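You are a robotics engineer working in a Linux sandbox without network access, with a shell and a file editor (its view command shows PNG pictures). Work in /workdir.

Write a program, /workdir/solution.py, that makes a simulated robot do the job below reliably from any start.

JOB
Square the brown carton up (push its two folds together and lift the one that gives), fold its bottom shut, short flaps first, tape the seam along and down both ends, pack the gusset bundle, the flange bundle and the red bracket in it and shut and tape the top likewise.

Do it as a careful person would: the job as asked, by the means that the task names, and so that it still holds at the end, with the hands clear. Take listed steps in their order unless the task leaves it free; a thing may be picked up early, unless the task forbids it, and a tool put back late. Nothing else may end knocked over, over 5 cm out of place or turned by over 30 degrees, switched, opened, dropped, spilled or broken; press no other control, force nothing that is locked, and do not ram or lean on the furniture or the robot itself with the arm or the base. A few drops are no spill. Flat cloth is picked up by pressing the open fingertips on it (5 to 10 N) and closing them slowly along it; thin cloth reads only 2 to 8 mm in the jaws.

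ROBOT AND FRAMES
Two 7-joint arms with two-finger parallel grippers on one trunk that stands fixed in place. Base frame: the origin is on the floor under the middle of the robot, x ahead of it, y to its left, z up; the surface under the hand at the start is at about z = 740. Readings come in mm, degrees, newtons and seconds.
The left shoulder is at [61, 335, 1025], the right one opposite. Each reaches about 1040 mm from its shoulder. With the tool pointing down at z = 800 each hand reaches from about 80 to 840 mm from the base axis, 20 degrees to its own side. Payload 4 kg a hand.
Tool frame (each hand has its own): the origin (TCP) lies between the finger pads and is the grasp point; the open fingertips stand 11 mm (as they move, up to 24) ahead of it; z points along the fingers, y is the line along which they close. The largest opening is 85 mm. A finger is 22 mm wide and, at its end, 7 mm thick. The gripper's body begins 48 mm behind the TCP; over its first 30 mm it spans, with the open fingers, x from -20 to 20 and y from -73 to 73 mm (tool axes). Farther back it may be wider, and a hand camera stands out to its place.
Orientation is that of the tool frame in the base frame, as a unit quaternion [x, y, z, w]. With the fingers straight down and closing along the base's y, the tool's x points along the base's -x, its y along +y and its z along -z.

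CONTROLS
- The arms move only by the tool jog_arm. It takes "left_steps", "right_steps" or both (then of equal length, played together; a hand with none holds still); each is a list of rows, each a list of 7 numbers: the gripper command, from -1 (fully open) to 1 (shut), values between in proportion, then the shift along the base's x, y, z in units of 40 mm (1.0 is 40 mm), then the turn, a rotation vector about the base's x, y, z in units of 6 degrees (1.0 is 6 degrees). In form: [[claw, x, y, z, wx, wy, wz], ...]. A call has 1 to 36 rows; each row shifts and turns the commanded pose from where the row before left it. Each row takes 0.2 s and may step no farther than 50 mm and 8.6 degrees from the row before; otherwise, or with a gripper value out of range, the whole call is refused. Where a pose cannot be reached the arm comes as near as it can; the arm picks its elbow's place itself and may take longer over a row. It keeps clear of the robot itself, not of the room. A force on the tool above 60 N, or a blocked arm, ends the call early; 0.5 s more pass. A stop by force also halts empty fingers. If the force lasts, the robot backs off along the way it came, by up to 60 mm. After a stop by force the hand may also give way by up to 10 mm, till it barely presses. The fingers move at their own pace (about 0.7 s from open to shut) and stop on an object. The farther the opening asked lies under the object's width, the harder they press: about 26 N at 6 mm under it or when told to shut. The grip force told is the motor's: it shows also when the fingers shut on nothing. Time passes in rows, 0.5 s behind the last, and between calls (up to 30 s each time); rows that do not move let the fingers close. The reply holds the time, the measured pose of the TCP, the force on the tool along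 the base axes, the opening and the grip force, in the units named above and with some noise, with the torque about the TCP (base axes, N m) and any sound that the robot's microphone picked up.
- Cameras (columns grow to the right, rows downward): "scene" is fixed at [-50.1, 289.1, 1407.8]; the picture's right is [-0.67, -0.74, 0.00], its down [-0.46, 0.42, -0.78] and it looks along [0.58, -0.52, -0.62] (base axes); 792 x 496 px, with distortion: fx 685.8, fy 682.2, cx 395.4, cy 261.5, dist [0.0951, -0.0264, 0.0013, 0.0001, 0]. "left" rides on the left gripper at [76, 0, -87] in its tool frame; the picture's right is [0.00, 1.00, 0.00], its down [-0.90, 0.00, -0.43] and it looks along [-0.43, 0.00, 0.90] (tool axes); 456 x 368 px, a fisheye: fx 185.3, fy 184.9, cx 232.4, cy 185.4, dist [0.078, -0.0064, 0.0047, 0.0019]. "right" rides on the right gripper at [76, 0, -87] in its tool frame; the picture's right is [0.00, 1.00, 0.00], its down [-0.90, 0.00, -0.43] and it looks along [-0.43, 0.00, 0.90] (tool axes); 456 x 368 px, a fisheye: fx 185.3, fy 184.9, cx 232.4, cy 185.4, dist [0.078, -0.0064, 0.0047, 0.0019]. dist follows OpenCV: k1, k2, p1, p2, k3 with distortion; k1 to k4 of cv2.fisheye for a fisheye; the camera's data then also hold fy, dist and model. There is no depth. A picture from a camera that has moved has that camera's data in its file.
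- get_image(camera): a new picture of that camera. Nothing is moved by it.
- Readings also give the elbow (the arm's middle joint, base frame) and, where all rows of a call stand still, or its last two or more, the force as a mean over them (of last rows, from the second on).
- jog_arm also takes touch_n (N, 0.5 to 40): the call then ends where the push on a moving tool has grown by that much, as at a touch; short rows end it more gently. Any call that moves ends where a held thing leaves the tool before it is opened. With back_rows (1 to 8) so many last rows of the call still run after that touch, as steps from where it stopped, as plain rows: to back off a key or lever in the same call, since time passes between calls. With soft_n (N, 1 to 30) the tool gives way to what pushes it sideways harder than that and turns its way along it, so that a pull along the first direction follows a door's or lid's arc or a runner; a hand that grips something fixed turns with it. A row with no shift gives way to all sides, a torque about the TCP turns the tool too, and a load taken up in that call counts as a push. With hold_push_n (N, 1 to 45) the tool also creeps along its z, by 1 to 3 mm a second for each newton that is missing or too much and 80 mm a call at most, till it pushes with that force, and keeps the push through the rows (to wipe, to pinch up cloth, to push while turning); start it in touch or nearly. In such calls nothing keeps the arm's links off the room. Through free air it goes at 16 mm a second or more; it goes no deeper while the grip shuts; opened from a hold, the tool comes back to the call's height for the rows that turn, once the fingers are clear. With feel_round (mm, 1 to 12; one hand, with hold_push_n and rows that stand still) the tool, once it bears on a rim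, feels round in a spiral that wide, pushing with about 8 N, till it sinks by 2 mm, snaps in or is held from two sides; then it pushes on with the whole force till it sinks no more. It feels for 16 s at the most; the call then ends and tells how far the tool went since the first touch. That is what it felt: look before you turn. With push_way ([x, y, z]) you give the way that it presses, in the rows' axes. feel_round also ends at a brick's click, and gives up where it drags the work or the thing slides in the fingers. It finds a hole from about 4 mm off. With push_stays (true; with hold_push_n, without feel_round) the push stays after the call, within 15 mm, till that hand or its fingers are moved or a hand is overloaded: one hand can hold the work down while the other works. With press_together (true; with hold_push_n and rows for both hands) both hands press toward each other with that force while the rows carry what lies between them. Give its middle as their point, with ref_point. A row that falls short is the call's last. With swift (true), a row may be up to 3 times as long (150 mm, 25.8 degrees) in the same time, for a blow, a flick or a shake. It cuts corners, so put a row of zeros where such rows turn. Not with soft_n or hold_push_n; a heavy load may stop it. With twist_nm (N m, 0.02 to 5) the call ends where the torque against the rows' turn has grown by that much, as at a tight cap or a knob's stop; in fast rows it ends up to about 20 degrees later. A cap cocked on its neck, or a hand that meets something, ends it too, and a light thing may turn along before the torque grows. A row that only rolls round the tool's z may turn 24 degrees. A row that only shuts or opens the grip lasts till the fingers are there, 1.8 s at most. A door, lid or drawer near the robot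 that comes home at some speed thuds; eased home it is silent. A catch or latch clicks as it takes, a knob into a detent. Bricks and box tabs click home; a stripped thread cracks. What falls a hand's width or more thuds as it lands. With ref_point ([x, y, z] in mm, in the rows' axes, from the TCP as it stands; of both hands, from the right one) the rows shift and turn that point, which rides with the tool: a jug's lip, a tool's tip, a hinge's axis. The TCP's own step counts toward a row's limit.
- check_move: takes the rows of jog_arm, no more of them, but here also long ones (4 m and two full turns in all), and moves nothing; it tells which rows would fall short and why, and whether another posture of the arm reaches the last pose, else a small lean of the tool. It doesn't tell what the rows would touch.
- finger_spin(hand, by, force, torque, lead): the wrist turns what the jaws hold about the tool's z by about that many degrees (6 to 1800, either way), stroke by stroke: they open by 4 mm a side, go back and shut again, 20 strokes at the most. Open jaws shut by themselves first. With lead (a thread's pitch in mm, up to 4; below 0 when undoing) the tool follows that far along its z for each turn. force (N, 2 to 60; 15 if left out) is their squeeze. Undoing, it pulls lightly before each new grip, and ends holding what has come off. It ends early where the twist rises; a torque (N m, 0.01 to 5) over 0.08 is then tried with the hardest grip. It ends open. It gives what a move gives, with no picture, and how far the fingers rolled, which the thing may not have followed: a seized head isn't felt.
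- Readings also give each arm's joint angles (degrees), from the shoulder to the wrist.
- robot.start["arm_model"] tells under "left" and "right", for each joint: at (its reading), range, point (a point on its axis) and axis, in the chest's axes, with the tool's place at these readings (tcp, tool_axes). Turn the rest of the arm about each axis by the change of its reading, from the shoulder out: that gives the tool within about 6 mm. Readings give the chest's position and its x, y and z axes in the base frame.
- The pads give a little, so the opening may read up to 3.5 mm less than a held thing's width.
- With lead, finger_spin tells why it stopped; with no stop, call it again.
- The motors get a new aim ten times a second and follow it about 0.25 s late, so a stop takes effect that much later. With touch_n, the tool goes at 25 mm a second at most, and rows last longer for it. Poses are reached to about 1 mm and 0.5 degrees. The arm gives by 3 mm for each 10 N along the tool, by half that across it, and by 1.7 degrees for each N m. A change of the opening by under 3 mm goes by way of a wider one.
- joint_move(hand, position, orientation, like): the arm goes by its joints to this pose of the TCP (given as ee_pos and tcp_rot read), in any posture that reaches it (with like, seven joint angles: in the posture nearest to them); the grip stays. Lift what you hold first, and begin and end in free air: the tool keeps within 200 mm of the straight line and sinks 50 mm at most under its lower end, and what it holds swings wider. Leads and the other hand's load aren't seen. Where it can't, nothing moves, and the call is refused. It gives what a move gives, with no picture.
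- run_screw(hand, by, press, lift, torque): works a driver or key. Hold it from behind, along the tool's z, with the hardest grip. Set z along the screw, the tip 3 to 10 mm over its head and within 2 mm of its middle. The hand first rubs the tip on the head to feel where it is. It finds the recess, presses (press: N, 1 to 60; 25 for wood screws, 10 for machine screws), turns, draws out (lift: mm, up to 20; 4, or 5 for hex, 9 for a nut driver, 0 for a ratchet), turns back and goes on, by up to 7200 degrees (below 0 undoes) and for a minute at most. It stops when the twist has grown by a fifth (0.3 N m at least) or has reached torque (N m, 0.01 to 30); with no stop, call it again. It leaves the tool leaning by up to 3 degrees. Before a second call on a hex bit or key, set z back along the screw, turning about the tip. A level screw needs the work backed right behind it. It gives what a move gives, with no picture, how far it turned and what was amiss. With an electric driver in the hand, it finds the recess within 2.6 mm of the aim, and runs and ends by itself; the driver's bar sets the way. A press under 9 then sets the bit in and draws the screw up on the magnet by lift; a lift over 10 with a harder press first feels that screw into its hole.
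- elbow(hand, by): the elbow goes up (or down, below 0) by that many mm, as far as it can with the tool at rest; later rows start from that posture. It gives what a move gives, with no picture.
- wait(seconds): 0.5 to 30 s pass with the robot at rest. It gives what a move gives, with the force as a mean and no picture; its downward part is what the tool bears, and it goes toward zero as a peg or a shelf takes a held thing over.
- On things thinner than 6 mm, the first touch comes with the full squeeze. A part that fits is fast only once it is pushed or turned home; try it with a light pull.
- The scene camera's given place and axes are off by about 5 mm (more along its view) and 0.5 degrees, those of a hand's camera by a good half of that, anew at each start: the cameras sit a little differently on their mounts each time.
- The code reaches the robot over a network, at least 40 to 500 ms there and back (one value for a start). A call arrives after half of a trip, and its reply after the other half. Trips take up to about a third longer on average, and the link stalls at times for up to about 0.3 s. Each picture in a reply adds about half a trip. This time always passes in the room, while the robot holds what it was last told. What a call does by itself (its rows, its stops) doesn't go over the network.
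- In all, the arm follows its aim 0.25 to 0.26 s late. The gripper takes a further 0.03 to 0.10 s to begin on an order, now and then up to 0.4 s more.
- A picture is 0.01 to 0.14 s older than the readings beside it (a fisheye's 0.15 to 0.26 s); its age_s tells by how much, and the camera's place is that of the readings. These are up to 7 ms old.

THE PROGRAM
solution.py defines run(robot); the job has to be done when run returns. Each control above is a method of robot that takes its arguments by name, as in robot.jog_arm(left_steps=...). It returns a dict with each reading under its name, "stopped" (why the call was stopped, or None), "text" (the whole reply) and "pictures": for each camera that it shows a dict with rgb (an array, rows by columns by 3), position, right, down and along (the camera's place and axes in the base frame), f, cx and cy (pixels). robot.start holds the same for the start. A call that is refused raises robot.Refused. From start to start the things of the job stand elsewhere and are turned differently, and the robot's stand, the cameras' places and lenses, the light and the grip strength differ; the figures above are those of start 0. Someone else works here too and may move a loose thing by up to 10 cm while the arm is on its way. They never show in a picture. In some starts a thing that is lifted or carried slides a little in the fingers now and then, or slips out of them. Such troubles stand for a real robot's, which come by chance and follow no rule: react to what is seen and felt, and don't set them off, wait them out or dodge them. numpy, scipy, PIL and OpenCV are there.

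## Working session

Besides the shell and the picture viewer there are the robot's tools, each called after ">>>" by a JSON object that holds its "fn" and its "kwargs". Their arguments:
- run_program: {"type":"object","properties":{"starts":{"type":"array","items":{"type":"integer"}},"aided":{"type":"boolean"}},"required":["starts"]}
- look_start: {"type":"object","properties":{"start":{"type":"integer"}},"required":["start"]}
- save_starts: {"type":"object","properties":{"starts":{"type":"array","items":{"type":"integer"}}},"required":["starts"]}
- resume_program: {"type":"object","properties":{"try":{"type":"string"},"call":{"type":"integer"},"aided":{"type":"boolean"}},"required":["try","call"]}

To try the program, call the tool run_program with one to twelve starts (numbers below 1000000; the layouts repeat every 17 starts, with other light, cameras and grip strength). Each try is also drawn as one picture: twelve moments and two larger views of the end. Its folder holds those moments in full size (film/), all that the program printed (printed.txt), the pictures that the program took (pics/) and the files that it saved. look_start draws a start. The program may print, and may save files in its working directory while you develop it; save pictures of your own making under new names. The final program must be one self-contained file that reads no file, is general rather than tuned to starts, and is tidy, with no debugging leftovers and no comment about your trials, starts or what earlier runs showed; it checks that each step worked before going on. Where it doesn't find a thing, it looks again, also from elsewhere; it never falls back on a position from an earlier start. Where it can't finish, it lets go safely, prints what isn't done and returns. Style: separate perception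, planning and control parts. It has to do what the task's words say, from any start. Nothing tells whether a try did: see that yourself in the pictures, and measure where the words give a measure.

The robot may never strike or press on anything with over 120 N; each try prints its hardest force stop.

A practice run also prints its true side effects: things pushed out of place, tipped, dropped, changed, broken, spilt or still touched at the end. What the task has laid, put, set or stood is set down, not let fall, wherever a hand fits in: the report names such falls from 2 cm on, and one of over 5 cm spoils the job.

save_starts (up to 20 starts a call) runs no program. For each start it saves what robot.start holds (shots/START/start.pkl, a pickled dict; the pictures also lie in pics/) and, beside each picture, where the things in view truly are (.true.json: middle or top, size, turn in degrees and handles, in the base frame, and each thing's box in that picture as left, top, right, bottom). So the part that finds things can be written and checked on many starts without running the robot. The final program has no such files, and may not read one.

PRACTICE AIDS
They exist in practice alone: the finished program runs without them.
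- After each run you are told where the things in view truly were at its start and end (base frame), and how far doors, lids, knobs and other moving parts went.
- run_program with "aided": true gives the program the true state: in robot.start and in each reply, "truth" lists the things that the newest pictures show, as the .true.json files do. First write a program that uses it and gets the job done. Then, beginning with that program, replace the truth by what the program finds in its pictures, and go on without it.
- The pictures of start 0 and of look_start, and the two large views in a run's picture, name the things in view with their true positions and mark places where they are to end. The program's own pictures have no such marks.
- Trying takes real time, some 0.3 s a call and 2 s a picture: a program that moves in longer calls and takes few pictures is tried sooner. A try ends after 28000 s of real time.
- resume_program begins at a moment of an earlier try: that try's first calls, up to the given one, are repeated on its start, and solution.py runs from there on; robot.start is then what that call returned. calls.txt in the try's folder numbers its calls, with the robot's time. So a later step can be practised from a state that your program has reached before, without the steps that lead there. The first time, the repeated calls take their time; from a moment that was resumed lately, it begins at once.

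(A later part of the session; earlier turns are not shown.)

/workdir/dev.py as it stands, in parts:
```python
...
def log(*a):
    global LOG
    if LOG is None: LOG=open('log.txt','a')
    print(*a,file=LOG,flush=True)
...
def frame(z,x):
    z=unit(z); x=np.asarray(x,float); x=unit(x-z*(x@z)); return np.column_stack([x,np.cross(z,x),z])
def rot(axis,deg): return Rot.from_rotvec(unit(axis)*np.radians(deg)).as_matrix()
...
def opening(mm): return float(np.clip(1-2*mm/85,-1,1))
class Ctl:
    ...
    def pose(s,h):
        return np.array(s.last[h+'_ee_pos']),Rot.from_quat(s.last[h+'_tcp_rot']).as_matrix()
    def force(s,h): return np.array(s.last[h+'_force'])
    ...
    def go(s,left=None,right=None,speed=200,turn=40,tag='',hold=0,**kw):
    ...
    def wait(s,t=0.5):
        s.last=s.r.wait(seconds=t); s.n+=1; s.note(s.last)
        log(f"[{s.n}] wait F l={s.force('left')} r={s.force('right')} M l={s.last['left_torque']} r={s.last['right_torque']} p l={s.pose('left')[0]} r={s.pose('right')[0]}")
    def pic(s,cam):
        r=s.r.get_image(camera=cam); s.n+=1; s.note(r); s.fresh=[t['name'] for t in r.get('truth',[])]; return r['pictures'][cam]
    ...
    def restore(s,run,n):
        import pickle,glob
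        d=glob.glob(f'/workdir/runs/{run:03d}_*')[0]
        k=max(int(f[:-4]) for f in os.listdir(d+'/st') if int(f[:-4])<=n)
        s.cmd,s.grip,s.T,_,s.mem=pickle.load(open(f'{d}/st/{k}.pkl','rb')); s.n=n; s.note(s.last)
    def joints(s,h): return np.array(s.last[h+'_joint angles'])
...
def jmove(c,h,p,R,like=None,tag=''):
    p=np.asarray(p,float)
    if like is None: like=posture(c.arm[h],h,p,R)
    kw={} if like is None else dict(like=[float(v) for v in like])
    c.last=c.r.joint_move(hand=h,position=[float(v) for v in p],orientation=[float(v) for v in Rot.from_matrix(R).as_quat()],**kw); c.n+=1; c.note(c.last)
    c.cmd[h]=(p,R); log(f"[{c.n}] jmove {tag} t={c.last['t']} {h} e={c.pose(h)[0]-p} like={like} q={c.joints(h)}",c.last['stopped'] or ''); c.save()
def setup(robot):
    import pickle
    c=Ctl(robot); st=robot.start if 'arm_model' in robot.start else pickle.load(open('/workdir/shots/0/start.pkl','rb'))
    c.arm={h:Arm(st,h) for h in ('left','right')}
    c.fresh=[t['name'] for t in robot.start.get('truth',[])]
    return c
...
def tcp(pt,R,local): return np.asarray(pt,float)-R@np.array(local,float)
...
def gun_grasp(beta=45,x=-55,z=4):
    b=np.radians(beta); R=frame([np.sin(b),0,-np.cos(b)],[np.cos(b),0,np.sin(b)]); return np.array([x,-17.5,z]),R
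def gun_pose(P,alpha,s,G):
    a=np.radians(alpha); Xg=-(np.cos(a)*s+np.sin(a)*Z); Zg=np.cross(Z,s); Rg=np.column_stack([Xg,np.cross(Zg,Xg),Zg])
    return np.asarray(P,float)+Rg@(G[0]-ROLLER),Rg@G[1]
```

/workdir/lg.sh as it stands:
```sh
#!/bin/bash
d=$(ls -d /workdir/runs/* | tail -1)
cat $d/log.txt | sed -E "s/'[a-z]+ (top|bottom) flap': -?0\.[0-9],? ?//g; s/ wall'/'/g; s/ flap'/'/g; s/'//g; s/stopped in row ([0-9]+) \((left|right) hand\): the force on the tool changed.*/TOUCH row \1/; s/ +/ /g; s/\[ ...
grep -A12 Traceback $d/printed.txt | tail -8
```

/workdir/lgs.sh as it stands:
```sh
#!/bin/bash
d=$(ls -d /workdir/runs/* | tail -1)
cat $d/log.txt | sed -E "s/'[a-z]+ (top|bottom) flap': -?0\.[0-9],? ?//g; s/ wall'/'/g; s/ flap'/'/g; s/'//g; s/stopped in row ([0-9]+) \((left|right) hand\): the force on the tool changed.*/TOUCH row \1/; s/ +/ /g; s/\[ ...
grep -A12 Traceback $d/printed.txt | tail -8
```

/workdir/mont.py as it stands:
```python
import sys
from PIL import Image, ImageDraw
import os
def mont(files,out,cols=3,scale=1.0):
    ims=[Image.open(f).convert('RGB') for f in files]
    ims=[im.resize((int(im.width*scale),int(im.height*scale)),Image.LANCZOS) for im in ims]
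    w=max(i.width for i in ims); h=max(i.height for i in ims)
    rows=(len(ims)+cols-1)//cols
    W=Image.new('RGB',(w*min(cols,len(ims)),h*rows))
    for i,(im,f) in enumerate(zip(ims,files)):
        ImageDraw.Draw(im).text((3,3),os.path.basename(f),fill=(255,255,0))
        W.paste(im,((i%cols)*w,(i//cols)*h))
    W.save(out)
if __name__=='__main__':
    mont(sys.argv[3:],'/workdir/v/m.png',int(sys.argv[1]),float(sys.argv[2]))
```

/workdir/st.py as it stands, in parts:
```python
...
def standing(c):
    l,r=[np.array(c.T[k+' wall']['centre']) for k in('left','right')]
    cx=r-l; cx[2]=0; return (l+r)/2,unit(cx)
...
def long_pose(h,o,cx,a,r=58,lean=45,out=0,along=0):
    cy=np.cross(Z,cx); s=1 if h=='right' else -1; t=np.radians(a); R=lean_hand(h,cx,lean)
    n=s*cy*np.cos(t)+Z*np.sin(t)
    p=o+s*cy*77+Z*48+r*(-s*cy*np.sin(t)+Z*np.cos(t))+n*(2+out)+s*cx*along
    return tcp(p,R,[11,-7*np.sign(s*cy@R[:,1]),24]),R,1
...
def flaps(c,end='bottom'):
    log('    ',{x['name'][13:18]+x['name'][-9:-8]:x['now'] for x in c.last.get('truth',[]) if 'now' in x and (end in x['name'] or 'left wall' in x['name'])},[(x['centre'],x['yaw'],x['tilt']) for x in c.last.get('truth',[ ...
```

```bash
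cd /workdir; ./lgs.sh 200 | tail -52
```

```text
[457.5 -142. 864. ] [0. -1. 0.]
[52] wait F l=[0.2 -1. 2.3] r=[-0.2 1.6 1.7] M l=[-0.02, -0.04, -0.03] r=[0.05, 0.0, 0.0] p l=[455.7 -65.4 893.5] r=[459.5 -215.4 894.4]
[53] t=120.3 | l p=[456.4 -74. 957.7] e=[-0.8 0.3 0.4] F=[0.6 0.2 -0.3] | r p=[459.8 -210.5 957.2] e=[2. -0.8 -0.1] F=[-0.4 -0.1 0.3] 
 {rightt: 83.5, left t: 85.4, back t: 0.0, frontt: 0.1, left l: 87.4} [([380.0, -139.0, 864.0], -90.0, 90)]
[54] top 150 t=123.1 | l p=[456.3 -62.8 891.9] e=[-0.8 -0.4 0.4] F=[0.4 -2. 1.1] | r p=[458.8 -221.7 892.3] e=[0.9 -0.1 0.8] F=[0.8 2.2 -0.2] 
 {left t: 149.0, rightt: 149.7, left l: 86.9, back t: 0.0, frontt: 0.1} [([380.0, -138.0, 864.0], -90.0, 90)]
[55] t=123.9 | l p=[456.9 -67.2 896.9] e=[-0.3 0.2 -0.2] F=[0.8 -1.1 0.8] | r p=[459.4 -216.9 898.8] e=[1.6 -0.3 1.7] F=[0. 0.3 1.7] 
[56] t=126.3 | l p=[455.8 -74. 956.5] e=[-1.4 0.3 -0.8] F=[-0.3 -0.1 0.8] | r p=[458.2 -209.5 957.5] e=[0.4 0.2 0.2] F=[-0.3 -0.2 0.5] 
 {left t: 88.6, rightt: 88.4, frontt: 0.1, back t: 0.0, left l: 87.4} [([380.0, -137.0, 864.0], -90.0, 90)]
[57] top 160 t=129.3 | l p=[456.5 -56.9 887.9] e=[-0.6 -0.4 0.9] F=[0.2 -1.9 1.2] | r p=[459.4 -227.8 887.4] e=[1.5 -0.3 0.4] F=[0.7 2.5 1.3] 
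 {rightt: 160.8, left t: 158.1, left l: 86.6, frontt: 0.1, back t: 0.0} [([380.0, -137.0, 864.0], -90.0, 90)]
[59] t=130.4 | l p=[456.3 -66.9 897.5] e=[-0.9 0.5 0.4] F=[0. -1.1 0.2] | r p=[458.1 -217.4 897.1] e=[0.3 -0.8 -0. ] F=[-0.5 1.8 0.4] 
[60] t=132.8 | l p=[455.9 -74.6 956.5] e=[-1.3 -0.3 -0.8] F=[0. 0.2 0.9] | r p=[459.2 -210.5 957.5] e=[1.4 -0.8 0.2] F=[0.3 -0.1 -0.6] 
 {left t: 96.9, rightt: 97.3, frontt: 0.1, back t: 0.0, left l: 87.4} [([380.0, -137.0, 864.0], -91.0, 90)]
[61] top 170 t=135.8 | l p=[457.2 -49.5 885. ] e=[0.1 -1.3 0.6] F=[-1.1 -3.3 4. ] | r p=[459.6 -233.9 886.8] e=[1.7 1.9 2.4] F=[-1.8 4.5 3.5] 
 {left t: 167.4, rightt: 167.7, left l: 86.6, back t: 0.0, frontt: 0.1} [([380.0, -137.0, 864.0], -90.0, 90)]
[62] t=136.9 | l p=[457.1 -67. 897.9] e=[-0.1 0.4 0.8] F=[-1. -0.2 0.5] | r p=[459.1 -216.4 898.3] e=[1.3 0.2 1.2] F=[0.2 1.8 1.2] 
[63] t=139.3 | l p=[456.6 -74.1 958. ] e=[-0.6 0.2 0.7] F=[-0.2 1.3 0.5] | r p=[459.5 -210.6 958.4] e=[1.7 -0.9 1.1] F=[-0.8 -0.1 0. ] 
 {left t: 102.2, rightt: 102.5, back t: 0.0, frontt: 0.1, left l: 87.4} [([380.0, -137.0, 864.0], -91.0, 90)]
[64] wait F l=[0.6 0.6 0.4] r=[-0.7 -0.4 -0.9] M l=[-0.02, -0.03, -0.01] r=[0.04, 0.0, 0.05] p l=[456.6 -74.1 957.9] r=[459.5 -210.7 958.4]
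 {left t: 102.2, rightt: 102.5, back t: 0.0, frontt: 0.1, left l: 87.4} [([380.0, -137.0, 864.0], -91.0, 90)]
[65] t=161.5 | l p=[458.2 -74.1 1069.5] e=[1. 0.2 2.2] F=[0.3 0.2 0.4] | r p=[458.7 -208.8 1069.7] e=[0.9 0.9 2.4] F=[0.8 0. -0.3] 
 {back t: 0.0, frontt: 0.1, left t: 102.2, rightt: 102.5, left l: 87.4} [([380.0, -137.0, 864.0], -91.0, 90)]
```

```bash
cd /workdir; cat > solution.py <<'E'
import sys; sys.path.insert(0,'/workdir')
from st import *
def run(robot):
    c=setup(robot); c.restore(20,66); c.pic('scene')
    o,cx=standing(c); log(o,cx)
    def P(a,up=0,**k):
        d={h:long_pose(h,o,cx,a,**k) for h in H}
        return {h:(d[h][0]+Z*up,*d[h][1:]) for h in H}
    c.go(**P(0,up=90,out=15),hold=2,tag='above')
    c.go(**P(0,out=15),hold=2,tag='ready')
    for a in (0,15,30,45,60,75,85,92,98):
        c.go(**P(a,along=max(0,a-45)*.6),speed=60,hold=3,tag=f'a={a}'); flaps(c)
        if a==45: c.pic('scene')
        if np.linalg.norm(c.force('left'))>20: break
    c.pic('scene'); c.wait(20)
    for a in (80,60,45,30,15):
        c.go(**P(a,along=max(0,a-45)*.6),speed=60,hold=3,tag=f'a={a}'); flaps(c)
    c.go(**{h:(c.cmd[h][0]+Z*80,) for h in H},hold=2); c.pic('scene'); flaps(c)
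E
```

```text
(no output)
```

>>> {"fn": "resume_program", "kwargs": {"try": "020_start10", "call": 66, "aided": true}}

```text
start 10: the program ran to its end; ended at 210 s after 22 calls; force stops 0; side effects: none; picture: runs/021_start10/film.png
truly, at the start (base frame, mm): brown carton middle [458.0, -94.0, 742.0], turned -76.0 degrees; gusset bundle middle [661.0, 126.0, 754.0], turned 86.0 degrees; brown carton inside top [417.0, -104.0, 818.0], turned -76.0 degrees; flange bundle middle [567.0, 133.0, 757.0], turned 86.0 degrees; red bracket middle [472.0, 140.0, 763.0], turned 86.0 degrees; brown carton back wall middle [494.0, -240.0, 751.0], turned to 178.0 degrees (shut 90.0, open 0.0); brown carton back bottom flap middle [410.0, -260.0, 751.0], turned to 0.0 degrees (shut 90.0, open 0.0); green goods tray middle [567.0, 133.0, 745.0], turned 86.0 degrees; brown carton back top flap middle [577.0, -219.0, 751.0], turned to 0.0 degrees (shut 90.0, open 0.0); brown carton front bottom flap middle [374.0, -115.0, 742.0], turned to 0.0 degrees (shut 90.0, open 0.0); carton leaflet middle [754.0, -243.0, 873.0], turned -85.0 degrees; brown carton left wall middle [449.0, -60.0, 748.0], turned to 2.0 degrees (shut 90.0, open 0.0); brown carton front top flap middle [542.0, -74.0, 742.0], turned to 0.0 degrees (shut 90.0, open 0.0); brown carton left bottom flap middle [369.0, -80.0, 748.0], turned to 0.0 degrees (shut 90.0, open 0.0); red tape gun middle [450.0, -487.0, 769.0], turned 13.0 degrees; brown carton left top flap middle [530.0, -40.0, 748.0], turned to 0.0 degrees (shut 90.0, open 0.0)
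truly, at the end (base frame, mm): brown carton middle [380.0, -141.0, 864.0], turned -92.0 degrees; gusset bundle middle [661.0, 126.0, 754.0], turned 86.0 degrees; brown carton inside top [456.0, -143.0, 906.0], turned -92.0 degrees; flange bundle middle [567.0, 133.0, 757.0], turned 86.0 degrees; red bracket middle [472.0, 140.0, 763.0], turned 86.0 degrees; brown carton back bottom flap middle [503.0, -143.0, 935.0], turned to 53.4 degrees (shut 90.0, open 0.0); brown carton front bottom flap middle [410.0, -142.0, 935.0], turned to 53.3 degrees (shut 90.0, open 0.0); brown carton left bottom flap middle [459.0, -69.0, 904.0], turned to 95.7 degrees (shut 90.0, open 0.0); brown carton right bottom flap middle [454.0, -216.0, 904.0], turned to 95.9 degrees (shut 90.0, open 0.0); brown carton back wall middle [533.0, -144.0, 864.0], turned to 89.4 degrees (shut 90.0, open 0.0); brown carton left wall middle [460.0, -31.0, 864.0], turned to 90.6 degrees (shut 90.0, open 0.0); brown carton right wall middle [453.0, -254.0, 864.0], turned to 90.6 degrees (shut 90.0, open 0.0); brown carton back top flap middle [533.0, -144.0, 778.0], turned to 0.8 degrees (shut 90.0, open 0.0); brown carton front top flap middle [380.0, -141.0, 778.0], turned to 1.1 degrees (shut 90.0, open 0.0); brown carton left top flap middle [460.0, -31.0, 782.0], turned to -0.0 degrees (shut 90.0, open 0.0); brown carton right top flap middle [453.0, -254.0, 782.0], turned to -0.0 degrees (shut 90.0, open 0.0)
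truly, parts that move: brown carton back wall turns from 90 (shut) to 0 (open) degrees: 178 at the start, 89.4 to 178 on the way, 89.4 at the end; brown carton back bottom flap turns from 90 (shut) to 0 (open) degrees: 0 at the start, 0 to 90.5 on the way, 53.4 at the end; brown carton back top flap turns from 90 (shut) to 0 (open) degrees: 0 at the start, 0 to 1.1 on the way, 0.8 at the end; brown carton front bottom flap turns from 90 (shut) to 0 (open) degrees: 0 at the start, 0 to 90.5 on the way, 53.3 at the end; brown carton left wall turns from 90 (shut) to 0 (open) degrees: 2 at the start, 2 to 90.6 on the way, 90.6 at the end; brown carton front top flap turns from 90 (shut) to 0 (open) degrees: 0 at the start, 0 to 1.2 on the way, 1.1 at the end; brown carton left bottom flap turns from 90 (shut) to 0 (open) degrees: 0 at the start, 0 to 167.4 on the way, 95.7 at the end; brown carton left top flap turns from 90 (shut) to 0 (open) degrees: 0 at the start, 0 to 0 on the way, -0 at the end
```

```bash
cd /workdir; ./lgs.sh 200 | tail -52; python3 mont.py 3 0.58 $(ls $(ls -d runs/* | tail -1)/pics/*scene.png | tail -3)
```

```text
[456.5 -141.5 864. ] [-0. -1. 0.]
[68] above t=163.4 | l p=[355.6 -130.6 1084.4] e=[-0. 0.3 -0.3] F=[-0.1 0.3 0.4] | r p=[558.2 -152.2 1087.3] e=[0.8 -0.1 2.6] F=[0.4 0. -0.7] 
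[69] ready t=165.0 | l p=[355.7 -130.6 995.7] e=[0.1 0.3 1. ] F=[-0.5 -0.7 0.6] | r p=[558.5 -152.9 996.5] e=[1.1 -0.8 1.8] F=[0.4 1. 0.3] 
[70] a=0 t=166.6 | l p=[370.4 -131.3 994.7] e=[-0.2 -0.1 -0. ] F=[-1.1 0.4 -0.3] | r p=[544. -152.3 995.2] e=[1.6 -0.5 0.5] F=[1.1 -0.5 -0.4] 
 {frontt: 3.2, back t: 3.1, left t: 101.4, rightt: 101.5, left l: 87.4} [([381.0, -137.0, 864.0], -91.0, 90)]
[71] a=15 t=168.2 | l p=[382.6 -132. 993.3] e=[-3.1 -0.6 0. ] F=[-6.1 0.1 0.2] | r p=[530.3 -153.3 994.5] e=[3. -1.7 1.2] F=[5.5 -1.2 -0.5] 
 {frontt: 13.9, back t: 14.0, rightt: 96.7, left t: 97.5, left l: 87.4} [([380.0, -138.0, 864.0], -91.0, 90)]
[72] a=30 t=169.8 | l p=[396.5 -132.5 988.5] e=[-3.4 -1. 0.5] F=[-5.8 0.7 2.2] | r p=[517.4 -153.2 989.3] e=[4.3 -1.7 1.3] F=[5.7 -0.8 0.5] 
 {frontt: 26.4, back t: 25.4, left t: 96.1, rightt: 95.9, left l: 87.4} [([380.0, -138.0, 864.0], -91.0, 90)]
[73] a=45 t=171.4 | l p=[408.7 -132.5 981.3] e=[-3.5 -0.8 2.1] F=[-4.6 0. 2.4] | r p=[504.3 -152.9 981.6] e=[3.5 -1.6 2.4] F=[5.4 0. 1.5] 
 {frontt: 38.6, back t: 38.7, left t: 95.8, rightt: 95.9, left l: 87.4} [([380.0, -138.0, 864.0], -91.0, 90)]
[75] a=60 t=173.2 | l p=[418.4 -126.3 971.1] e=[-3.6 -3.5 3.6] F=[-2.8 -3. 4.2] | r p=[493. -158.6 971.6] e=[2. 1.6 4.1] F=[3.9 2.9 4.2] 
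 {frontt: 52.0, back t: 52.5, left t: 95.8, rightt: 95.9, left l: 87.4} [([380.0, -138.0, 864.0], -91.0, 90)]
[76] a=75 t=174.9 | l p=[426.4 -117.1 958.1] e=[-2. -3.2 4.4] F=[-2.2 -2.7 5.8] | r p=[486.1 -166.6 957.7] e=[1.5 2.5 4. ] F=[2.3 2.8 5.1] 
 {back t: 68.3, frontt: 67.9, left t: 95.8, rightt: 95.9, left l: 87.4} [([380.0, -138.0, 864.0], -91.0, 90)]
[77] a=85 t=176.3 | l p=[430.5 -109.8 947.4] e=[-0.1 -1.8 3.6] F=[-0.9 -3.2 4.5] | r p=[482.5 -173.5 947.6] e=[0.1 1.5 3.8] F=[0.6 3.1 4.2] 
 {back t: 79.5, frontt: 80.1, left t: 95.8, rightt: 95.9, left l: 87.4} [([380.0, -138.0, 864.0], -91.0, 90)]
[78] a=92 t=177.8 | l p=[432.1 -105. 940. ] e=[1.1 -1.2 3.3] F=[-0.4 -2.4 4.3] | r p=[482.3 -177.9 941.2] e=[0.3 1.3 4.5] F=[-0.5 2.4 5.2] 
 {back t: 86.7, frontt: 88.0, left t: 95.8, rightt: 95.9, left l: 87.4} [([380.0, -138.0, 864.0], -91.0, 90)]
[79] a=98 t=179.2 | l p=[432.3 -102.9 937.7] e=[1.5 -2.7 7. ] F=[0.3 -4.1 8.4] | r p=[482.6 -180. 937.6] e=[0.4 2.8 6.9] F=[-1.5 3.6 11.2] 
 {back t: 90.5, frontt: 90.4, left t: 95.8, rightt: 95.9, left l: 87.4} [([380.0, -138.0, 864.0], -91.0, 90)]
[81] wait F l=[0. -5.4 8.9] r=[-0.1 3.7 11.5] M l=[-0.23, -0.01, 0.0] r=[0.17, 0.04, 0.02] p l=[432.4 -102.7 937.7] r=[482.7 -180. 937.6]
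[82] a=80 t=201.5 | l p=[429.4 -111.1 950.3] e=[-0.3 -0.2 1.5] F=[-0.5 -0.7 2.7] | r p=[483.4 -173.7 949.7] e=[0.1 -1.6 0.9] F=[1.1 -0.5 1.7] 
 {back t: 77.6, frontt: 76.8, rightt: 95.9, left t: 95.7, left l: 90.3} [([380.0, -141.0, 864.0], -92.0, 90)]
[83] a=60 t=203.1 | l p=[421.1 -122.9 967. ] e=[-0.9 -0.1 -0.5] F=[-0.1 -0.2 0.3] | r p=[491.7 -160. 968.7] e=[0.7 0.2 1.2] F=[0.1 0.5 -0.1] 
 {back t: 56.8, frontt: 58.0, left t: 95.7, rightt: 95.9, left l: 90.6} [([380.0, -141.0, 864.0], -92.0, 90)]
[84] a=45 t=204.8 | l p=[411. -132. 979.4] e=[-1.2 -0.3 0.2] F=[0.4 0. 0.7] | r p=[501.6 -152.2 980. ] e=[0.8 -0.9 0.8] F=[-0.8 0. 0.7] 
 {frontt: 53.3, back t: 53.4, left t: 95.7, rightt: 95.9, left l: 90.6} [([380.0, -141.0, 864.0], -92.0, 90)]
[85] a=30 t=206.4 | l p=[399.7 -131.1 987.8] e=[-0.2 0.4 -0.2] F=[0. -0.3 0.1] | r p=[513.6 -152.9 988.6] e=[0.5 -1.4 0.6] F=[0.8 0.4 0.4] 
 {frontt: 53.3, back t: 53.4, left t: 95.7, rightt: 95.9, left l: 90.6} [([380.0, -141.0, 864.0], -92.0, 90)]
[86] a=15 t=208.0 | l p=[384.9 -131.2 993.1] e=[-0.8 0.2 -0.2] F=[0. -0.5 -0.1] | r p=[528.5 -153.2 993.7] e=[1.2 -1.6 0.4] F=[-0.1 -0.4 0.1] 
 {frontt: 53.3, back t: 53.4, left t: 95.7, rightt: 95.9, left l: 90.6} [([380.0, -141.0, 864.0], -92.0, 90)]
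[87] t=209.4 | l p=[385.2 -130.7 1072.2] e=[-0.5 0.7 -1.1] F=[0.1 -0.1 0.9] | r p=[528.5 -152.6 1071.4] e=[1.2 -1. -1.9] F=[0.2 0. -0.4] 
 {back t: 53.4, frontt: 53.3, left t: 95.7, rightt: 95.9, left l: 90.6} [([380.0, -141.0, 864.0], -92.0, 90)]
```

View /workdir/v/m.png

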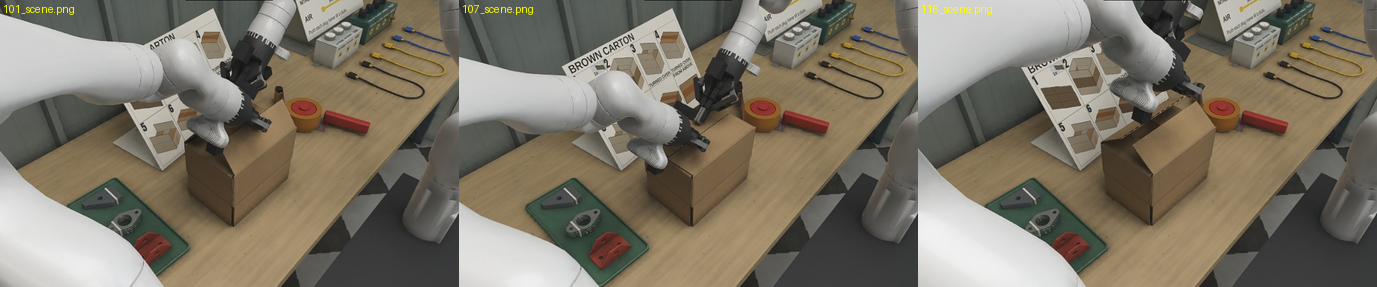

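```bash
cd /workdir; cat >> st.py <<'E'
def gun_at(o,Rg,G): return o+Rg@G[0],Rg@G[1]
def take_gun(c,G):
    g=c.T['red tape gun']; o=np.array(g['centre'],float); Rg=rot(Z,g['yaw'])
    p,R=gun_at(o,Rg,G)
    jmove(c,'right',p+Z*160,R)
    c.go(right=(p+Z*60,R,opening(50)),hold=2); c.pic('right')
    c.go(right=(p,R),speed=60,hold=2)
    c.go(right=(p,R,1),hold=4,tag='grip'); c.pic('right')
    tip=np.array([153,-50,-29.]); T=o+Rg@tip
    path=[]
    for a in range(10,91,10):
        Ra=Rg@rot(Y,a); Ta=T-Rg[:,0]*1.2*a+Z*max(1,(a-60)*1.5)
        path.append(gun_at(Ta-Ra@tip,Ra,G))
    c.go(right=path,speed=120,turn=25,hold=3,tag='stand'); c.pic('right'); log(c.T['red tape gun'],c.joints('right'))
def hold_pose(o,cx,along,across,dz,g,az=45,lean=50):
    cy=np.cross(Z,cx); d=cx*np.cos(np.radians(az))+cy*np.sin(np.radians(az)); t=np.radians(lean)
    R=frame(d*np.sin(t)-Z*np.cos(t),Z)
    return tcp(o+cx*along+cy*across+Z*(50+dz),R,[-11,0,21 if g>30 else 24]),R,opening(g)
E
cat > solution.py <<'E'
import sys; sys.path.insert(0,'/workdir')
from st import *
def run(robot):
    c=setup(robot); c.restore(21,88)
    o,cx=standing(c); log(o,cx)
    c.go(left=(np.array([400,150,1100.]),),right=(np.array([480,-450,1100.]),),hold=2); c.pic('scene')
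    G=gun_grasp(80,-115,4)
    take_gun(c,G)
    c.go(right=gun_pose(np.array([480,-400,1000.]),80,cx,G),speed=120,turn=25,hold=3); c.pic('right'); log(c.T['red tape gun'],c.joints('right'))
    p,R,g=hold_pose(o,cx,55,0,110,60)
    jmove(c,'left',p+Z*40+Y*100,R)
    c.go(left=(p,R,g),hold=2); c.pic('left')
    for dz in (50,30,10,0,-8):
        c.go(left=hold_pose(o,cx,55,0,dz,60),speed=40,hold=3,tag=f'hold {dz}'); flaps(c)
    c.pic('scene'); flaps(c)
E
```

```text
(no output)
```

>>> {"fn": "resume_program", "kwargs": {"try": "021_start10", "call": 88, "aided": true}}

```text
start 10: the program ran to its end; ended at 247 s after 21 calls; force stops 0; side effects: pc carton back bottom is still touched; pc carton front bottom is still touched; pc gun is still touched; picture: runs/022_start10/film.png
truly, at the start (base frame, mm): brown carton middle [458.0, -94.0, 742.0], turned -76.0 degrees; gusset bundle middle [661.0, 126.0, 754.0], turned 86.0 degrees; brown carton inside top [417.0, -104.0, 818.0], turned -76.0 degrees; flange bundle middle [567.0, 133.0, 757.0], turned 86.0 degrees; red bracket middle [472.0, 140.0, 763.0], turned 86.0 degrees; brown carton back wall middle [494.0, -240.0, 751.0], turned to 178.0 degrees (shut 90.0, open 0.0); brown carton back bottom flap middle [410.0, -260.0, 751.0], turned to 0.0 degrees (shut 90.0, open 0.0); green goods tray middle [567.0, 133.0, 745.0], turned 86.0 degrees; brown carton back top flap middle [577.0, -219.0, 751.0], turned to 0.0 degrees (shut 90.0, open 0.0); brown carton front bottom flap middle [374.0, -115.0, 742.0], turned to 0.0 degrees (shut 90.0, open 0.0); carton leaflet middle [754.0, -243.0, 873.0], turned -85.0 degrees; brown carton left wall middle [449.0, -60.0, 748.0], turned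 to 2.0 degrees (shut 90.0, open 0.0); brown carton front top flap middle [542.0, -74.0, 742.0], turned to 0.0 degrees (shut 90.0, open 0.0); brown carton left bottom flap middle [369.0, -80.0, 748.0], turned to 0.0 degrees (shut 90.0, open 0.0); red tape gun middle [450.0, -487.0, 769.0], turned 13.0 degrees; brown carton left top flap middle [530.0, -40.0, 748.0], turned to 0.0 degrees (shut 90.0, open 0.0)
truly, at the end (base frame, mm): brown carton middle [380.0, -141.0, 864.0], turned -92.0 degrees; gusset bundle middle [661.0, 126.0, 754.0], turned 86.0 degrees; brown carton inside top [457.0, -143.0, 906.0], turned -92.0 degrees; flange bundle middle [567.0, 133.0, 757.0], turned 86.0 degrees; red bracket middle [472.0, 140.0, 763.0], turned 86.0 degrees; brown carton right bottom flap middle [454.0, -216.0, 904.0], turned to 95.9 degrees (shut 90.0, open 0.0); brown carton front bottom flap middle [418.0, -142.0, 912.0], turned to 89.8 degrees (shut 90.0, open 0.0); brown carton back bottom flap middle [495.0, -143.0, 912.0], turned to 89.7 degrees (shut 90.0, open 0.0); brown carton right wall middle [453.0, -254.0, 864.0], turned to 90.5 degrees (shut 90.0, open 0.0); brown carton back wall middle [534.0, -144.0, 864.0], turned to 89.5 degrees (shut 90.0, open 0.0); brown carton left bottom flap middle [459.0, -69.0, 904.0], turned to 95.7 degrees (shut 90.0, open 0.0); red tape gun middle [443.0, -485.0, 833.0], turned 13.0 degrees; brown carton right top flap middle [453.0, -254.0, 781.0], turned to -0.0 degrees (shut 90.0, open 0.0); brown carton left wall middle [460.0, -31.0, 864.0], turned to 90.5 degrees (shut 90.0, open 0.0); brown carton front top flap middle [380.0, -141.0, 778.0], turned to 0.9 degrees (shut 90.0, open 0.0); brown carton left top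 flap middle [460.0, -31.0, 782.0], turned to -0.0 degrees (shut 90.0, open 0.0)
truly, parts that move: brown carton back wall turns from 90 (shut) to 0 (open) degrees: 178 at the start, 89.4 to 178 on the way, 89.5 at the end; brown carton back bottom flap turns from 90 (shut) to 0 (open) degrees: 0 at the start, 0 to 90.5 on the way, 89.7 at the end; brown carton back top flap turns from 90 (shut) to 0 (open) degrees: 0 at the start, 0 to 1.1 on the way, 0.8 at the end; brown carton front bottom flap turns from 90 (shut) to 0 (open) degrees: 0 at the start, 0 to 90.5 on the way, 89.8 at the end; brown carton left wall turns from 90 (shut) to 0 (open) degrees: 2 at the start, 2 to 90.6 on the way, 90.5 at the end; brown carton front top flap turns from 90 (shut) to 0 (open) degrees: 0 at the start, 0 to 1.1 on the way, 0.9 at the end; brown carton left bottom flap turns from 90 (shut) to 0 (open) degrees: 0 at the start, 0 to 102.2 on the way, 95.7 at the end; brown carton left top flap turns from 90 (shut) to 0 (open) degrees: 0 at the start, 0 to 0 on the way, -0 at the end
```

```bash
cd /workdir; ./lg.sh 240 | tail -52; d=$(ls -d runs/* | tail -1); python3 mont.py 3 0.8 $(ls $d/pics/*.png | tail -7 | grep -v scene); python3 -c "
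from mont import *;import glob
mont(sorted(glob.glob('$d/pics/*scene.png'))[-1:],'v/m2.png',1,1)"
```

```text
[456.5 -142.5 864. ] [-0. -1. 0.]
[89] t=212.2 | l p=[401. 150.1 1098.8] e=[1. 0.1 -1.2] er=0.4 F=[-0.1 0.3 0.4] M=[0.01, -0.03, -0.03] op=0.0 gf=28.6 | r p=[480.4 -449.6 1099. ] e=[0.4 0.4 -1. ] er=0.2 F=[0.1 -0.2 0.1] M=[0.01, 0.04, 0.01] op=0.2 gf=26.2 
[91] jmove t=218.9 right e=[0. 0.2 -0.5] like=[-84.9 50. 11.4 140.2 -75.4 85.9 -168.3] q=[-83.2 50.2 13.6 140.5 -75.6 87.5 -167.7] 
[92] t=220.5 | r p=[341.8 -529.8 832.4] e=[-0.1 0.1 -0.6] er=0.1 F=[0. 0.2 -0.3] M=[0.01, 0.0, 0.04] op=49.5 gf=0.1 
[94] t=222.7 | r p=[343.9 -529.4 775.8] e=[2. 0.5 2.8] er=1.1 F=[1.7 -0.6 10. ] M=[-0.11, 0.87, -0.01] op=49.5 gf=0.1 
[95] grip t=224.7 | r p=[343. -530.8 775.5] e=[1.1 -0.9 2.5] er=1.5 F=[-5.4 -5.7 15.8] M=[-0.48, 2.64, 0.76] op=23.3 gf=34.4 
[97] stand t=227.6 | r p=[348.8 -525.1 883. ] e=[-181.1 -38.6 -170. ] er=65.0 F=[0.6 1.5 -2.9] M=[-0.2, 0.44, -0.02] op=23.3 gf=34.8 RESYNC 
{name: red tape gun, centre: [444.0, -486.0, 833.0], size: [307.0, 125.0, 58.0], yaw: 13.0, tilt: 23, foot_top_z: [746.0, 919.0], handles: [[364.0, -522.0, 869.0]]} [-32. 62.9 79.9 144. -76.9 117.5 -175.5]
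[99] t=228.6 | r p=[347.7 -524.7 883.4] e=[-135.9 -112.5 -374.9] er=66.0 F=[0.1 -0.3 -4. ] M=[-0.22, 0.47, 0.01] op=23.3 gf=34.9 RESYNC 
{name: red tape gun, centre: [443.0, -485.0, 833.0], size: [307.0, 125.0, 58.0], yaw: 13.0, tilt: 23, foot_top_z: [746.0, 920.0], handles: [[363.0, -521.0, 870.0]]} [-32.3 62.8 79.9 144.1 -76.5 117.4 -175.2]
[101] jmove t=236.0 left e=[-0.1 0.2 0.4] like=[47.9 8.6 0.6 111.2 1.8 10.3 -2.1] q=[46.5 8.6 -1.1 111. 4.5 10.6 -4.9] 
[102] t=237.6 | l p=[448.2 -190.1 1046.3] e=[-0.4 0.8 0.4] er=0.3 F=[0. 0.3 0.2] M=[0.01, 0.03, 0.02] op=60.5 gf=0.1 
[104] hold 50 t=240.5 | l p=[448.5 -190.3 985.8] e=[-0.1 0.6 -0.1] er=0.2 F=[0.3 -0.6 0.7] M=[-0.03, 0.02, 0.01] op=60.5 gf=0.0 
 {frontt: 53.3, rightt: 95.9, back t: 53.4, left t: 95.7, left l: 90.6} [([380.0, -141.0, 864.0], -92.0, 90)]
[105] hold 30 t=242.3 | l p=[447.8 -191.1 966.7] e=[-0.8 -0.2 0.8] er=0.0 F=[-1. -0.3 2.3] M=[-0.04, 0.0, -0.03] op=60.5 gf=0.1 
 {rightt: 95.9, frontt: 58.4, back t: 60.4, left t: 95.7, left l: 90.6} [([380.0, -141.0, 864.0], -92.0, 90)]
[106] hold 10 t=244.1 | l p=[449.6 -192. 950.1] e=[1. -1.1 4.2] er=0.4 F=[0. 0.1 5.5] M=[-0.02, -0.05, 0.06] op=60.5 gf=0.1 
 {rightt: 95.9, frontt: 73.3, back t: 73.6, left t: 95.7, left l: 90.5} [([380.0, -141.0, 864.0], -92.0, 90)]
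[107] hold 0 t=245.7 | l p=[450.6 -191.7 941.6] e=[2. -0.8 5.7] er=0.6 F=[1.1 -1.1 7. ] M=[-0.06, -0.02, 0.1] op=60.5 gf=0.7 
 {rightt: 95.9, frontt: 81.8, back t: 81.8, left t: 95.7, left l: 90.5} [([380.0, -141.0, 864.0], -92.0, 90)]
[108] hold -8 t=247.1 | l p=[449.9 -191.5 934.2] e=[1.3 -0.6 6.3] er=0.6 F=[1.5 0.8 8.2] M=[-0.07, -0.06, 0.09] op=60.5 gf=0.0 
 {rightt: 95.9, frontt: 89.8, back t: 89.7, left t: 95.7, left l: 90.5} [([380.0, -141.0, 864.0], -92.0, 90)]
 {rightt: 95.9, frontt: 89.8, back t: 89.7, left t: 95.7, left l: 90.5} [([380.0, -141.0, 864.0], -92.0, 90)]
```

View /workdir/v/m.png

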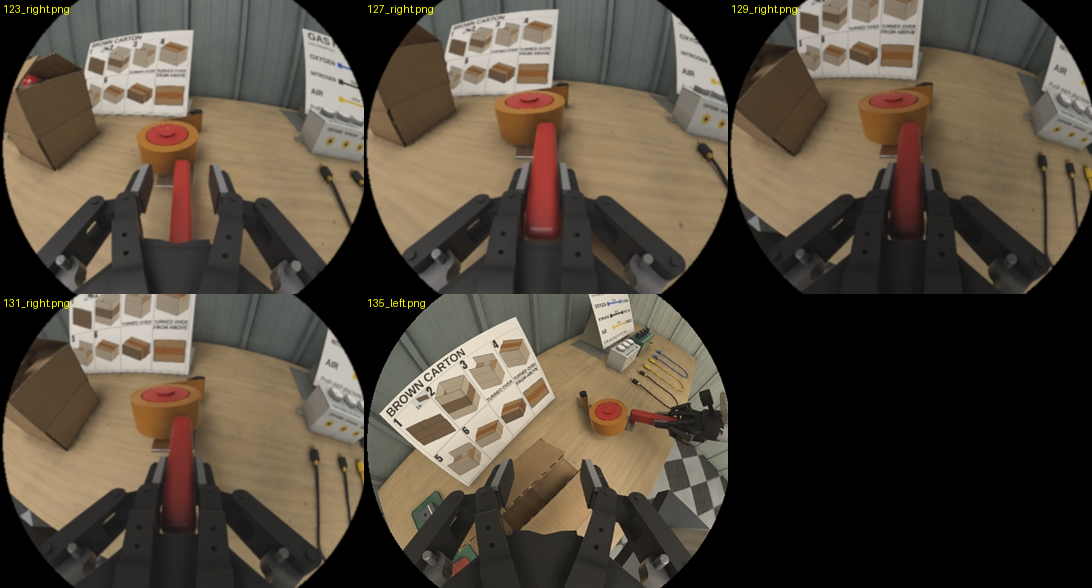

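```bash
cd /workdir; cat > solution.py <<'E'
import sys; sys.path.insert(0,'/workdir')
from st import *
def run(robot):
    c=setup(robot); c.restore(22,109)
    o,cx=standing(c); log(o,cx)
    G=gun_grasp(80,-115,4)
    p,R=c.pose('right')
    jmove(c,'right',p+np.array([60,-60,120]),R)
    jmove(c,'right',*gun_pose(np.array([480,-450,900.]),70,cx,G))
    c.pic('right'); log(c.T['red tape gun'],c.joints('right'))
    c.go(right=gun_pose(np.array([480,-400,1000.]),70,cx,G),speed=120,turn=25,hold=3)
    c.pic('scene'); log(c.T['red tape gun'],c.joints('right'))
    c.go(right=gun_pose(o-cx*60+Z*110,80,cx,G),speed=120,turn=25,hold=3); log(c.joints('right'))
    c.go(right=gun_pose(o-cx*150+Z*110,90,cx,G),speed=120,turn=25,hold=3); log(c.joints('right'))
    c.go(right=gun_pose(o-cx*150+Z*0,100,cx,G),speed=120,turn=25,hold=3); log(c.joints('right'))
    c.pic('scene'); log(c.T['red tape gun']); c.pic('left'); c.pic('right')
E
```

```text
(no output)
```

>>> {"fn": "resume_program", "kwargs": {"try": "022_start10", "call": 109, "aided": true}}

```text
start 10: the program crashed; ended at 248 s after 1 calls; force stops 0; side effects: pc carton back bottom is still touched; pc carton front bottom is still touched; pc gun is still touched; picture: runs/023_start10/film.png
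truly, at the start (base frame, mm): brown carton middle [458.0, -94.0, 742.0], turned -76.0 degrees; gusset bundle middle [661.0, 126.0, 754.0], turned 86.0 degrees; brown carton inside top [417.0, -104.0, 818.0], turned -76.0 degrees; flange bundle middle [567.0, 133.0, 757.0], turned 86.0 degrees; red bracket middle [472.0, 140.0, 763.0], turned 86.0 degrees; brown carton back wall middle [494.0, -240.0, 751.0], turned to 178.0 degrees (shut 90.0, open 0.0); brown carton back bottom flap middle [410.0, -260.0, 751.0], turned to 0.0 degrees (shut 90.0, open 0.0); green goods tray middle [567.0, 133.0, 745.0], turned 86.0 degrees; brown carton back top flap middle [577.0, -219.0, 751.0], turned to 0.0 degrees (shut 90.0, open 0.0); brown carton front bottom flap middle [374.0, -115.0, 742.0], turned to 0.0 degrees (shut 90.0, open 0.0); carton leaflet middle [754.0, -243.0, 873.0], turned -85.0 degrees; brown carton left wall middle [449.0, -60.0, 748.0], turned to 2.0 degrees (shut 90.0, open 0.0); brown carton front top flap middle [542.0, -74.0, 742.0], turned to 0.0 degrees (shut 90.0, open 0.0); brown carton left bottom flap middle [369.0, -80.0, 748.0], turned to 0.0 degrees (shut 90.0, open 0.0); red tape gun middle [450.0, -487.0, 769.0], turned 13.0 degrees; brown carton left top flap middle [530.0, -40.0, 748.0], turned to 0.0 degrees (shut 90.0, open 0.0)
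truly, at the end (base frame, mm): brown carton middle [380.0, -141.0, 864.0], turned -92.0 degrees; gusset bundle middle [661.0, 126.0, 754.0], turned 86.0 degrees; brown carton inside top [456.0, -143.0, 906.0], turned -92.0 degrees; flange bundle middle [567.0, 133.0, 757.0], turned 86.0 degrees; red bracket middle [472.0, 140.0, 763.0], turned 86.0 degrees; brown carton right bottom flap middle [454.0, -216.0, 904.0], turned to 95.8 degrees (shut 90.0, open 0.0); brown carton front bottom flap middle [418.0, -142.0, 912.0], turned to 89.7 degrees (shut 90.0, open 0.0); brown carton back bottom flap middle [495.0, -143.0, 912.0], turned to 89.8 degrees (shut 90.0, open 0.0); brown carton right wall middle [453.0, -254.0, 864.0], turned to 90.5 degrees (shut 90.0, open 0.0); brown carton back wall middle [533.0, -144.0, 864.0], turned to 89.5 degrees (shut 90.0, open 0.0); brown carton left bottom flap middle [459.0, -69.0, 904.0], turned to 95.7 degrees (shut 90.0, open 0.0); red tape gun middle [443.0, -485.0, 833.0], turned 13.0 degrees; brown carton right top flap middle [453.0, -254.0, 781.0], turned to -0.0 degrees (shut 90.0, open 0.0); brown carton left wall middle [460.0, -31.0, 864.0], turned to 90.5 degrees (shut 90.0, open 0.0); brown carton front top flap middle [380.0, -141.0, 778.0], turned to 1.1 degrees (shut 90.0, open 0.0); brown carton back top flap middle [533.0, -144.0, 778.0], turned to 0.9 degrees (shut 90.0, open 0.0)
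truly, parts that move: brown carton back wall turns from 90 (shut) to 0 (open) degrees: 178 at the start, 89.4 to 178 on the way, 89.5 at the end; brown carton back bottom flap turns from 90 (shut) to 0 (open) degrees: 0 at the start, 0 to 89.8 on the way, 89.8 at the end; brown carton back top flap turns from 90 (shut) to 0 (open) degrees: 0 at the start, 0 to 1.3 on the way, 0.9 at the end; brown carton front bottom flap turns from 90 (shut) to 0 (open) degrees: 0 at the start, 0 to 89.7 on the way, 89.7 at the end; brown carton left wall turns from 90 (shut) to 0 (open) degrees: 2 at the start, 2 to 90.6 on the way, 90.5 at the end; brown carton front top flap turns from 90 (shut) to 0 (open) degrees: 0 at the start, 0 to 1.1 on the way, 1.1 at the end; brown carton left bottom flap turns from 90 (shut) to 0 (open) degrees: 0 at the start, 0 to 95.7 on the way, 95.7 at the end; brown carton left top flap turns from 90 (shut) to 0 (open) degrees: 0 at the start, 0 to 0 on the way, -0 at the end
Traceback (most recent call last):
  File "solution.py", line 8, in run
    jmove(c,'right',p+np.array([60,-60,120]),R)
    ~~~~~^^^^^^^^^^^^^^^^^^^^^^^^^^^^^^^^^^^^^^
  File "/workdir/dev.py", line 99, in jmove
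    c.last=c.r.joint_move(hand=h,position=[float(v) for v in p],orientation=[float(v) for v in Rot.from_matrix(R).as_quat()],**kw); c.n+=1; c.note(c.last)
           ~~~~~~~~~~~~~~^^^^^^^^^^^^^^^^^^^^^^^^^^^^^^^^^^^^^^^^^^^^^^^^^^^^^^^^^^^^^^^^^^^^^^^^^^^^^^^^^^^^^^^^^^^^^^^^^^^^^^^^^
Refused: it found no way there; nothing moved
```

```bash
cd /workdir; ./lg.sh 240 | tail -52; d=$(ls -d runs/* | tail -1); python3 mont.py 2 0.8 $(ls $d/pics/*.png | tail -4)
```

```text
[456.5 -142.5 864. ] [-0. -1. 0.]
  File "solution.py", line 8, in run
    jmove(c,'right',p+np.array([60,-60,120]),R)
    ~~~~~^^^^^^^^^^^^^^^^^^^^^^^^^^^^^^^^^^^^^^
  File "/workdir/dev.py", line 99, in jmove
    c.last=c.r.joint_move(hand=h,position=[float(v) for v in p],orientation=[float(v) for v in Rot.from_matrix(R).as_quat()],**kw); c.n+=1; c.note(c.last)
           ~~~~~~~~~~~~~~^^^^^^^^^^^^^^^^^^^^^^^^^^^^^^^^^^^^^^^^^^^^^^^^^^^^^^^^^^^^^^^^^^^^^^^^^^^^^^^^^^^^^^^^^^^^^^^^^^^^^^^^^
    return self._answer()
```

View /workdir/v/m.png

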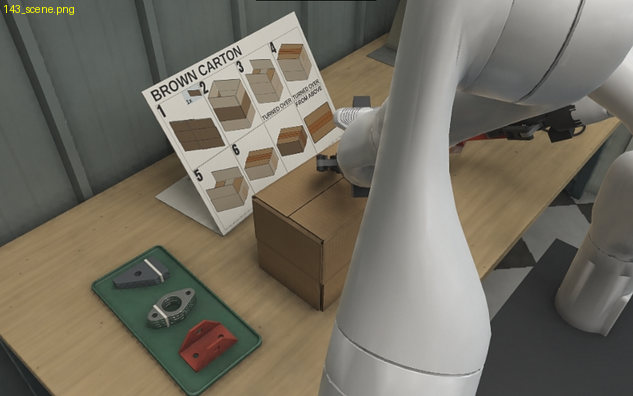

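```bash
cd /workdir; python3 - <<'E'
s=open('st.py').read()
a=s.index('def take_gun'); b=s.index('def hold_pose')
s=s[:a]+'''def take_gun(c,x=-116,beta=80,light=21):
    g=c.T['red tape gun']; o=np.array(g['centre'],float); Rg=rot(Z,g['yaw'])
    p,R=gun_at(o,Rg,gun_grasp(10,x,2))
    jmove(c,'right',p+Z*200,R)
    c.go(right=(p+Z*60,R,opening(50)),hold=2); c.pic('right')
    c.go(right=(p,R),speed=60,hold=2)
    c.go(right=(p,R,opening(light)),hold=4,tag='grip'); c.pic('right')
    tip=np.array([152,-50,-29.]); T=o+Rg@tip
    for k in range(1,6):
        a=k*10; Ra=Rg@rot(Y,a)
        c.go(right=gun_at(T-Ra@tip,Ra,gun_grasp(10+(beta-10)*k/5,x,2)),speed=80,turn=25,hold=2,tag='pivot'); log(c.T['red tape gun']['tilt'],c.T['red tape gun']['centre'])
    p,R=c.cmd['right']
    c.go(right=(p,R,1),hold=4,tag='tight'); c.pic('right'); log(c.T['red tape gun'],c.joints('right'))
'''+s[b:]
open('st.py','w').write(s)
E
cat > solution.py <<'E'
import sys; sys.path.insert(0,'/workdir')
from st import *
def run(robot):
    c=setup(robot); c.restore(21,88)
    o,cx=standing(c); log(o,cx)
    c.go(left=(np.array([400,150,1100.]),),right=(np.array([480,-450,1100.]),),hold=2); c.pic('scene')
    G=gun_grasp(80,-116,2)
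    take_gun(c)
    c.go(right=(c.cmd['right'][0]+Z*50,),speed=100)
    c.go(right=gun_pose(np.array([480,-400,980.]),75,cx,G),speed=120,turn=25,hold=3); c.pic('right'); log(c.T['red tape gun'],c.joints('right'))
    c.go(right=gun_pose(o-cx*60+Z*130,80,cx,G),speed=120,turn=25,hold=3); log(c.joints('right'))
    c.go(right=gun_pose(o-cx*160+Z*130,90,cx,G),speed=120,turn=25,hold=3); log(c.joints('right'))
    c.go(right=gun_pose(o-cx*160+Z*0,100,cx,G),speed=120,turn=25,hold=3); log(c.joints('right'))
    c.pic('right'); log(c.T['red tape gun'])
    p,R,g=hold_pose(o,cx,55,0,110,60)
    jmove(c,'left',p+Z*40-X*100+Y*50,R)
    c.go(left=(p,R,g),hold=2); c.pic('left')
    for dz in (50,-12):
        c.go(left=hold_pose(o,cx,55,0,dz,60),speed=60,hold=3,tag=f'hold {dz}'); flaps(c)
    c.pic('scene'); flaps(c)
E
```

```text
(no output)
```

>>> {"fn": "resume_program", "kwargs": {"try": "021_start10", "call": 88, "aided": true}}

```text
start 10: the program ran to its end; ended at 264 s after 28 calls; force stops 0; side effects: pc gun is still touched; picture: runs/024_start10/film.png
truly, at the start (base frame, mm): brown carton middle [458.0, -94.0, 742.0], turned -76.0 degrees; gusset bundle middle [661.0, 126.0, 754.0], turned 86.0 degrees; brown carton inside top [417.0, -104.0, 818.0], turned -76.0 degrees; flange bundle middle [567.0, 133.0, 757.0], turned 86.0 degrees; red bracket middle [472.0, 140.0, 763.0], turned 86.0 degrees; brown carton back wall middle [494.0, -240.0, 751.0], turned to 178.0 degrees (shut 90.0, open 0.0); brown carton back bottom flap middle [410.0, -260.0, 751.0], turned to 0.0 degrees (shut 90.0, open 0.0); green goods tray middle [567.0, 133.0, 745.0], turned 86.0 degrees; brown carton back top flap middle [577.0, -219.0, 751.0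], turned to 0.0 degrees (shut 90.0, open 0.0); brown carton front bottom flap middle [374.0, -115.0, 742.0], turned to 0.0 degrees (shut 90.0, open 0.0); carton leaflet middle [754.0, -243.0, 873.0], turned -85.0 degrees; brown carton left wall middle [449.0, -60.0, 748.0], turned to 2.0 degrees (shut 90.0, open 0.0); brown carton front top flap middle [542.0, -74.0, 742.0], turned to 0.0 degrees (shut 90.0, open 0.0); brown carton left bottom flap middle [369.0, -80.0, 748.0], turned to 0.0 degrees (shut 90.0, open 0.0); red tape gun middle [450.0, -487.0, 769.0], turned 13.0 degrees; brown carton left top flap middle [530.0, -40.0, 748.0], turned to 0.0 degrees (shut 90.0, open 0.0)
truly, at the end (base frame, mm): brown carton middle [351.0, 39.0, 882.0], turned -102.0 degrees; gusset bundle middle [666.0, 141.0, 754.0], turned 80.0 degrees; flange bundle middle [573.0, 157.0, 757.0], turned 80.0 degrees; red bracket middle [479.0, 173.0, 763.0], turned 80.0 degrees; brown carton right wall middle [405.0, -81.0, 902.0], turned to 92.3 degrees (shut 90.0, open 0.0); brown carton right top flap middle [403.0, -96.0, 821.0], turned to -0.0 degrees (shut 90.0, open 0.0); red tape gun middle [450.0, -32.0, 1078.0], turned -90.0 degrees; brown carton right bottom flap middle [412.0, -37.0, 935.0], turned to 95.3 degrees (shut 90.0, open 0.0); brown carton back wall middle [503.0, 14.0, 882.0], turned to 87.7 degrees (shut 90.0, open 0.0); brown carton back bottom flap middle [470.0, 33.0, 942.0], turned to 68.6 degrees (shut 90.0, open 0.0); brown carton back top flap middle [501.0, -2.0, 797.0], turned to -1.2 degrees (shut 90.0, open 0.0); brown carton front bottom flap middle [383.0, 46.0, 952.0], turned to 52.9 degrees (shut 90.0, open 0.0); brown carton front top flap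 middle [349.0, 23.0, 797.0], turned to 1.0 degrees (shut 90.0, open 0.0); brown carton left bottom flap middle [444.0, 105.0, 908.0], turned to 95.5 degrees (shut 90.0, open 0.0); carton leaflet middle [754.0, -243.0, 873.0], turned -85.0 degrees; brown carton left wall middle [449.0, 134.0, 861.0], turned to 92.3 degrees (shut 90.0, open 0.0)
truly, parts that move: brown carton back wall turns from 90 (shut) to 0 (open) degrees: 178 at the start, 87.6 to 178 on the way, 87.7 at the end; brown carton back bottom flap turns from 90 (shut) to 0 (open) degrees: 0 at the start, 0 to 86.5 on the way, 68.6 at the end; brown carton back top flap turns from 90 (shut) to 0 (open) degrees: 0 at the start, -1.2 to 1.1 on the way, -1.2 at the end; brown carton front bottom flap turns from 90 (shut) to 0 (open) degrees: 0 at the start, 0 to 53.3 on the way, 52.9 at the end; brown carton left wall turns from 90 (shut) to 0 (open) degrees: 2 at the start, 2 to 92.4 on the way, 92.3 at the end; brown carton front top flap turns from 90 (shut) to 0 (open) degrees: 0 at the start, 0 to 1.1 on the way, 1 at the end; brown carton left bottom flap turns from 90 (shut) to 0 (open) degrees: 0 at the start, 0 to 95.7 on the way, 95.5 at the end; brown carton left top flap turns from 90 (shut) to 0 (open) degrees: 0 at the start, 0 to 8.1 on the way, 8.1 at the end
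```

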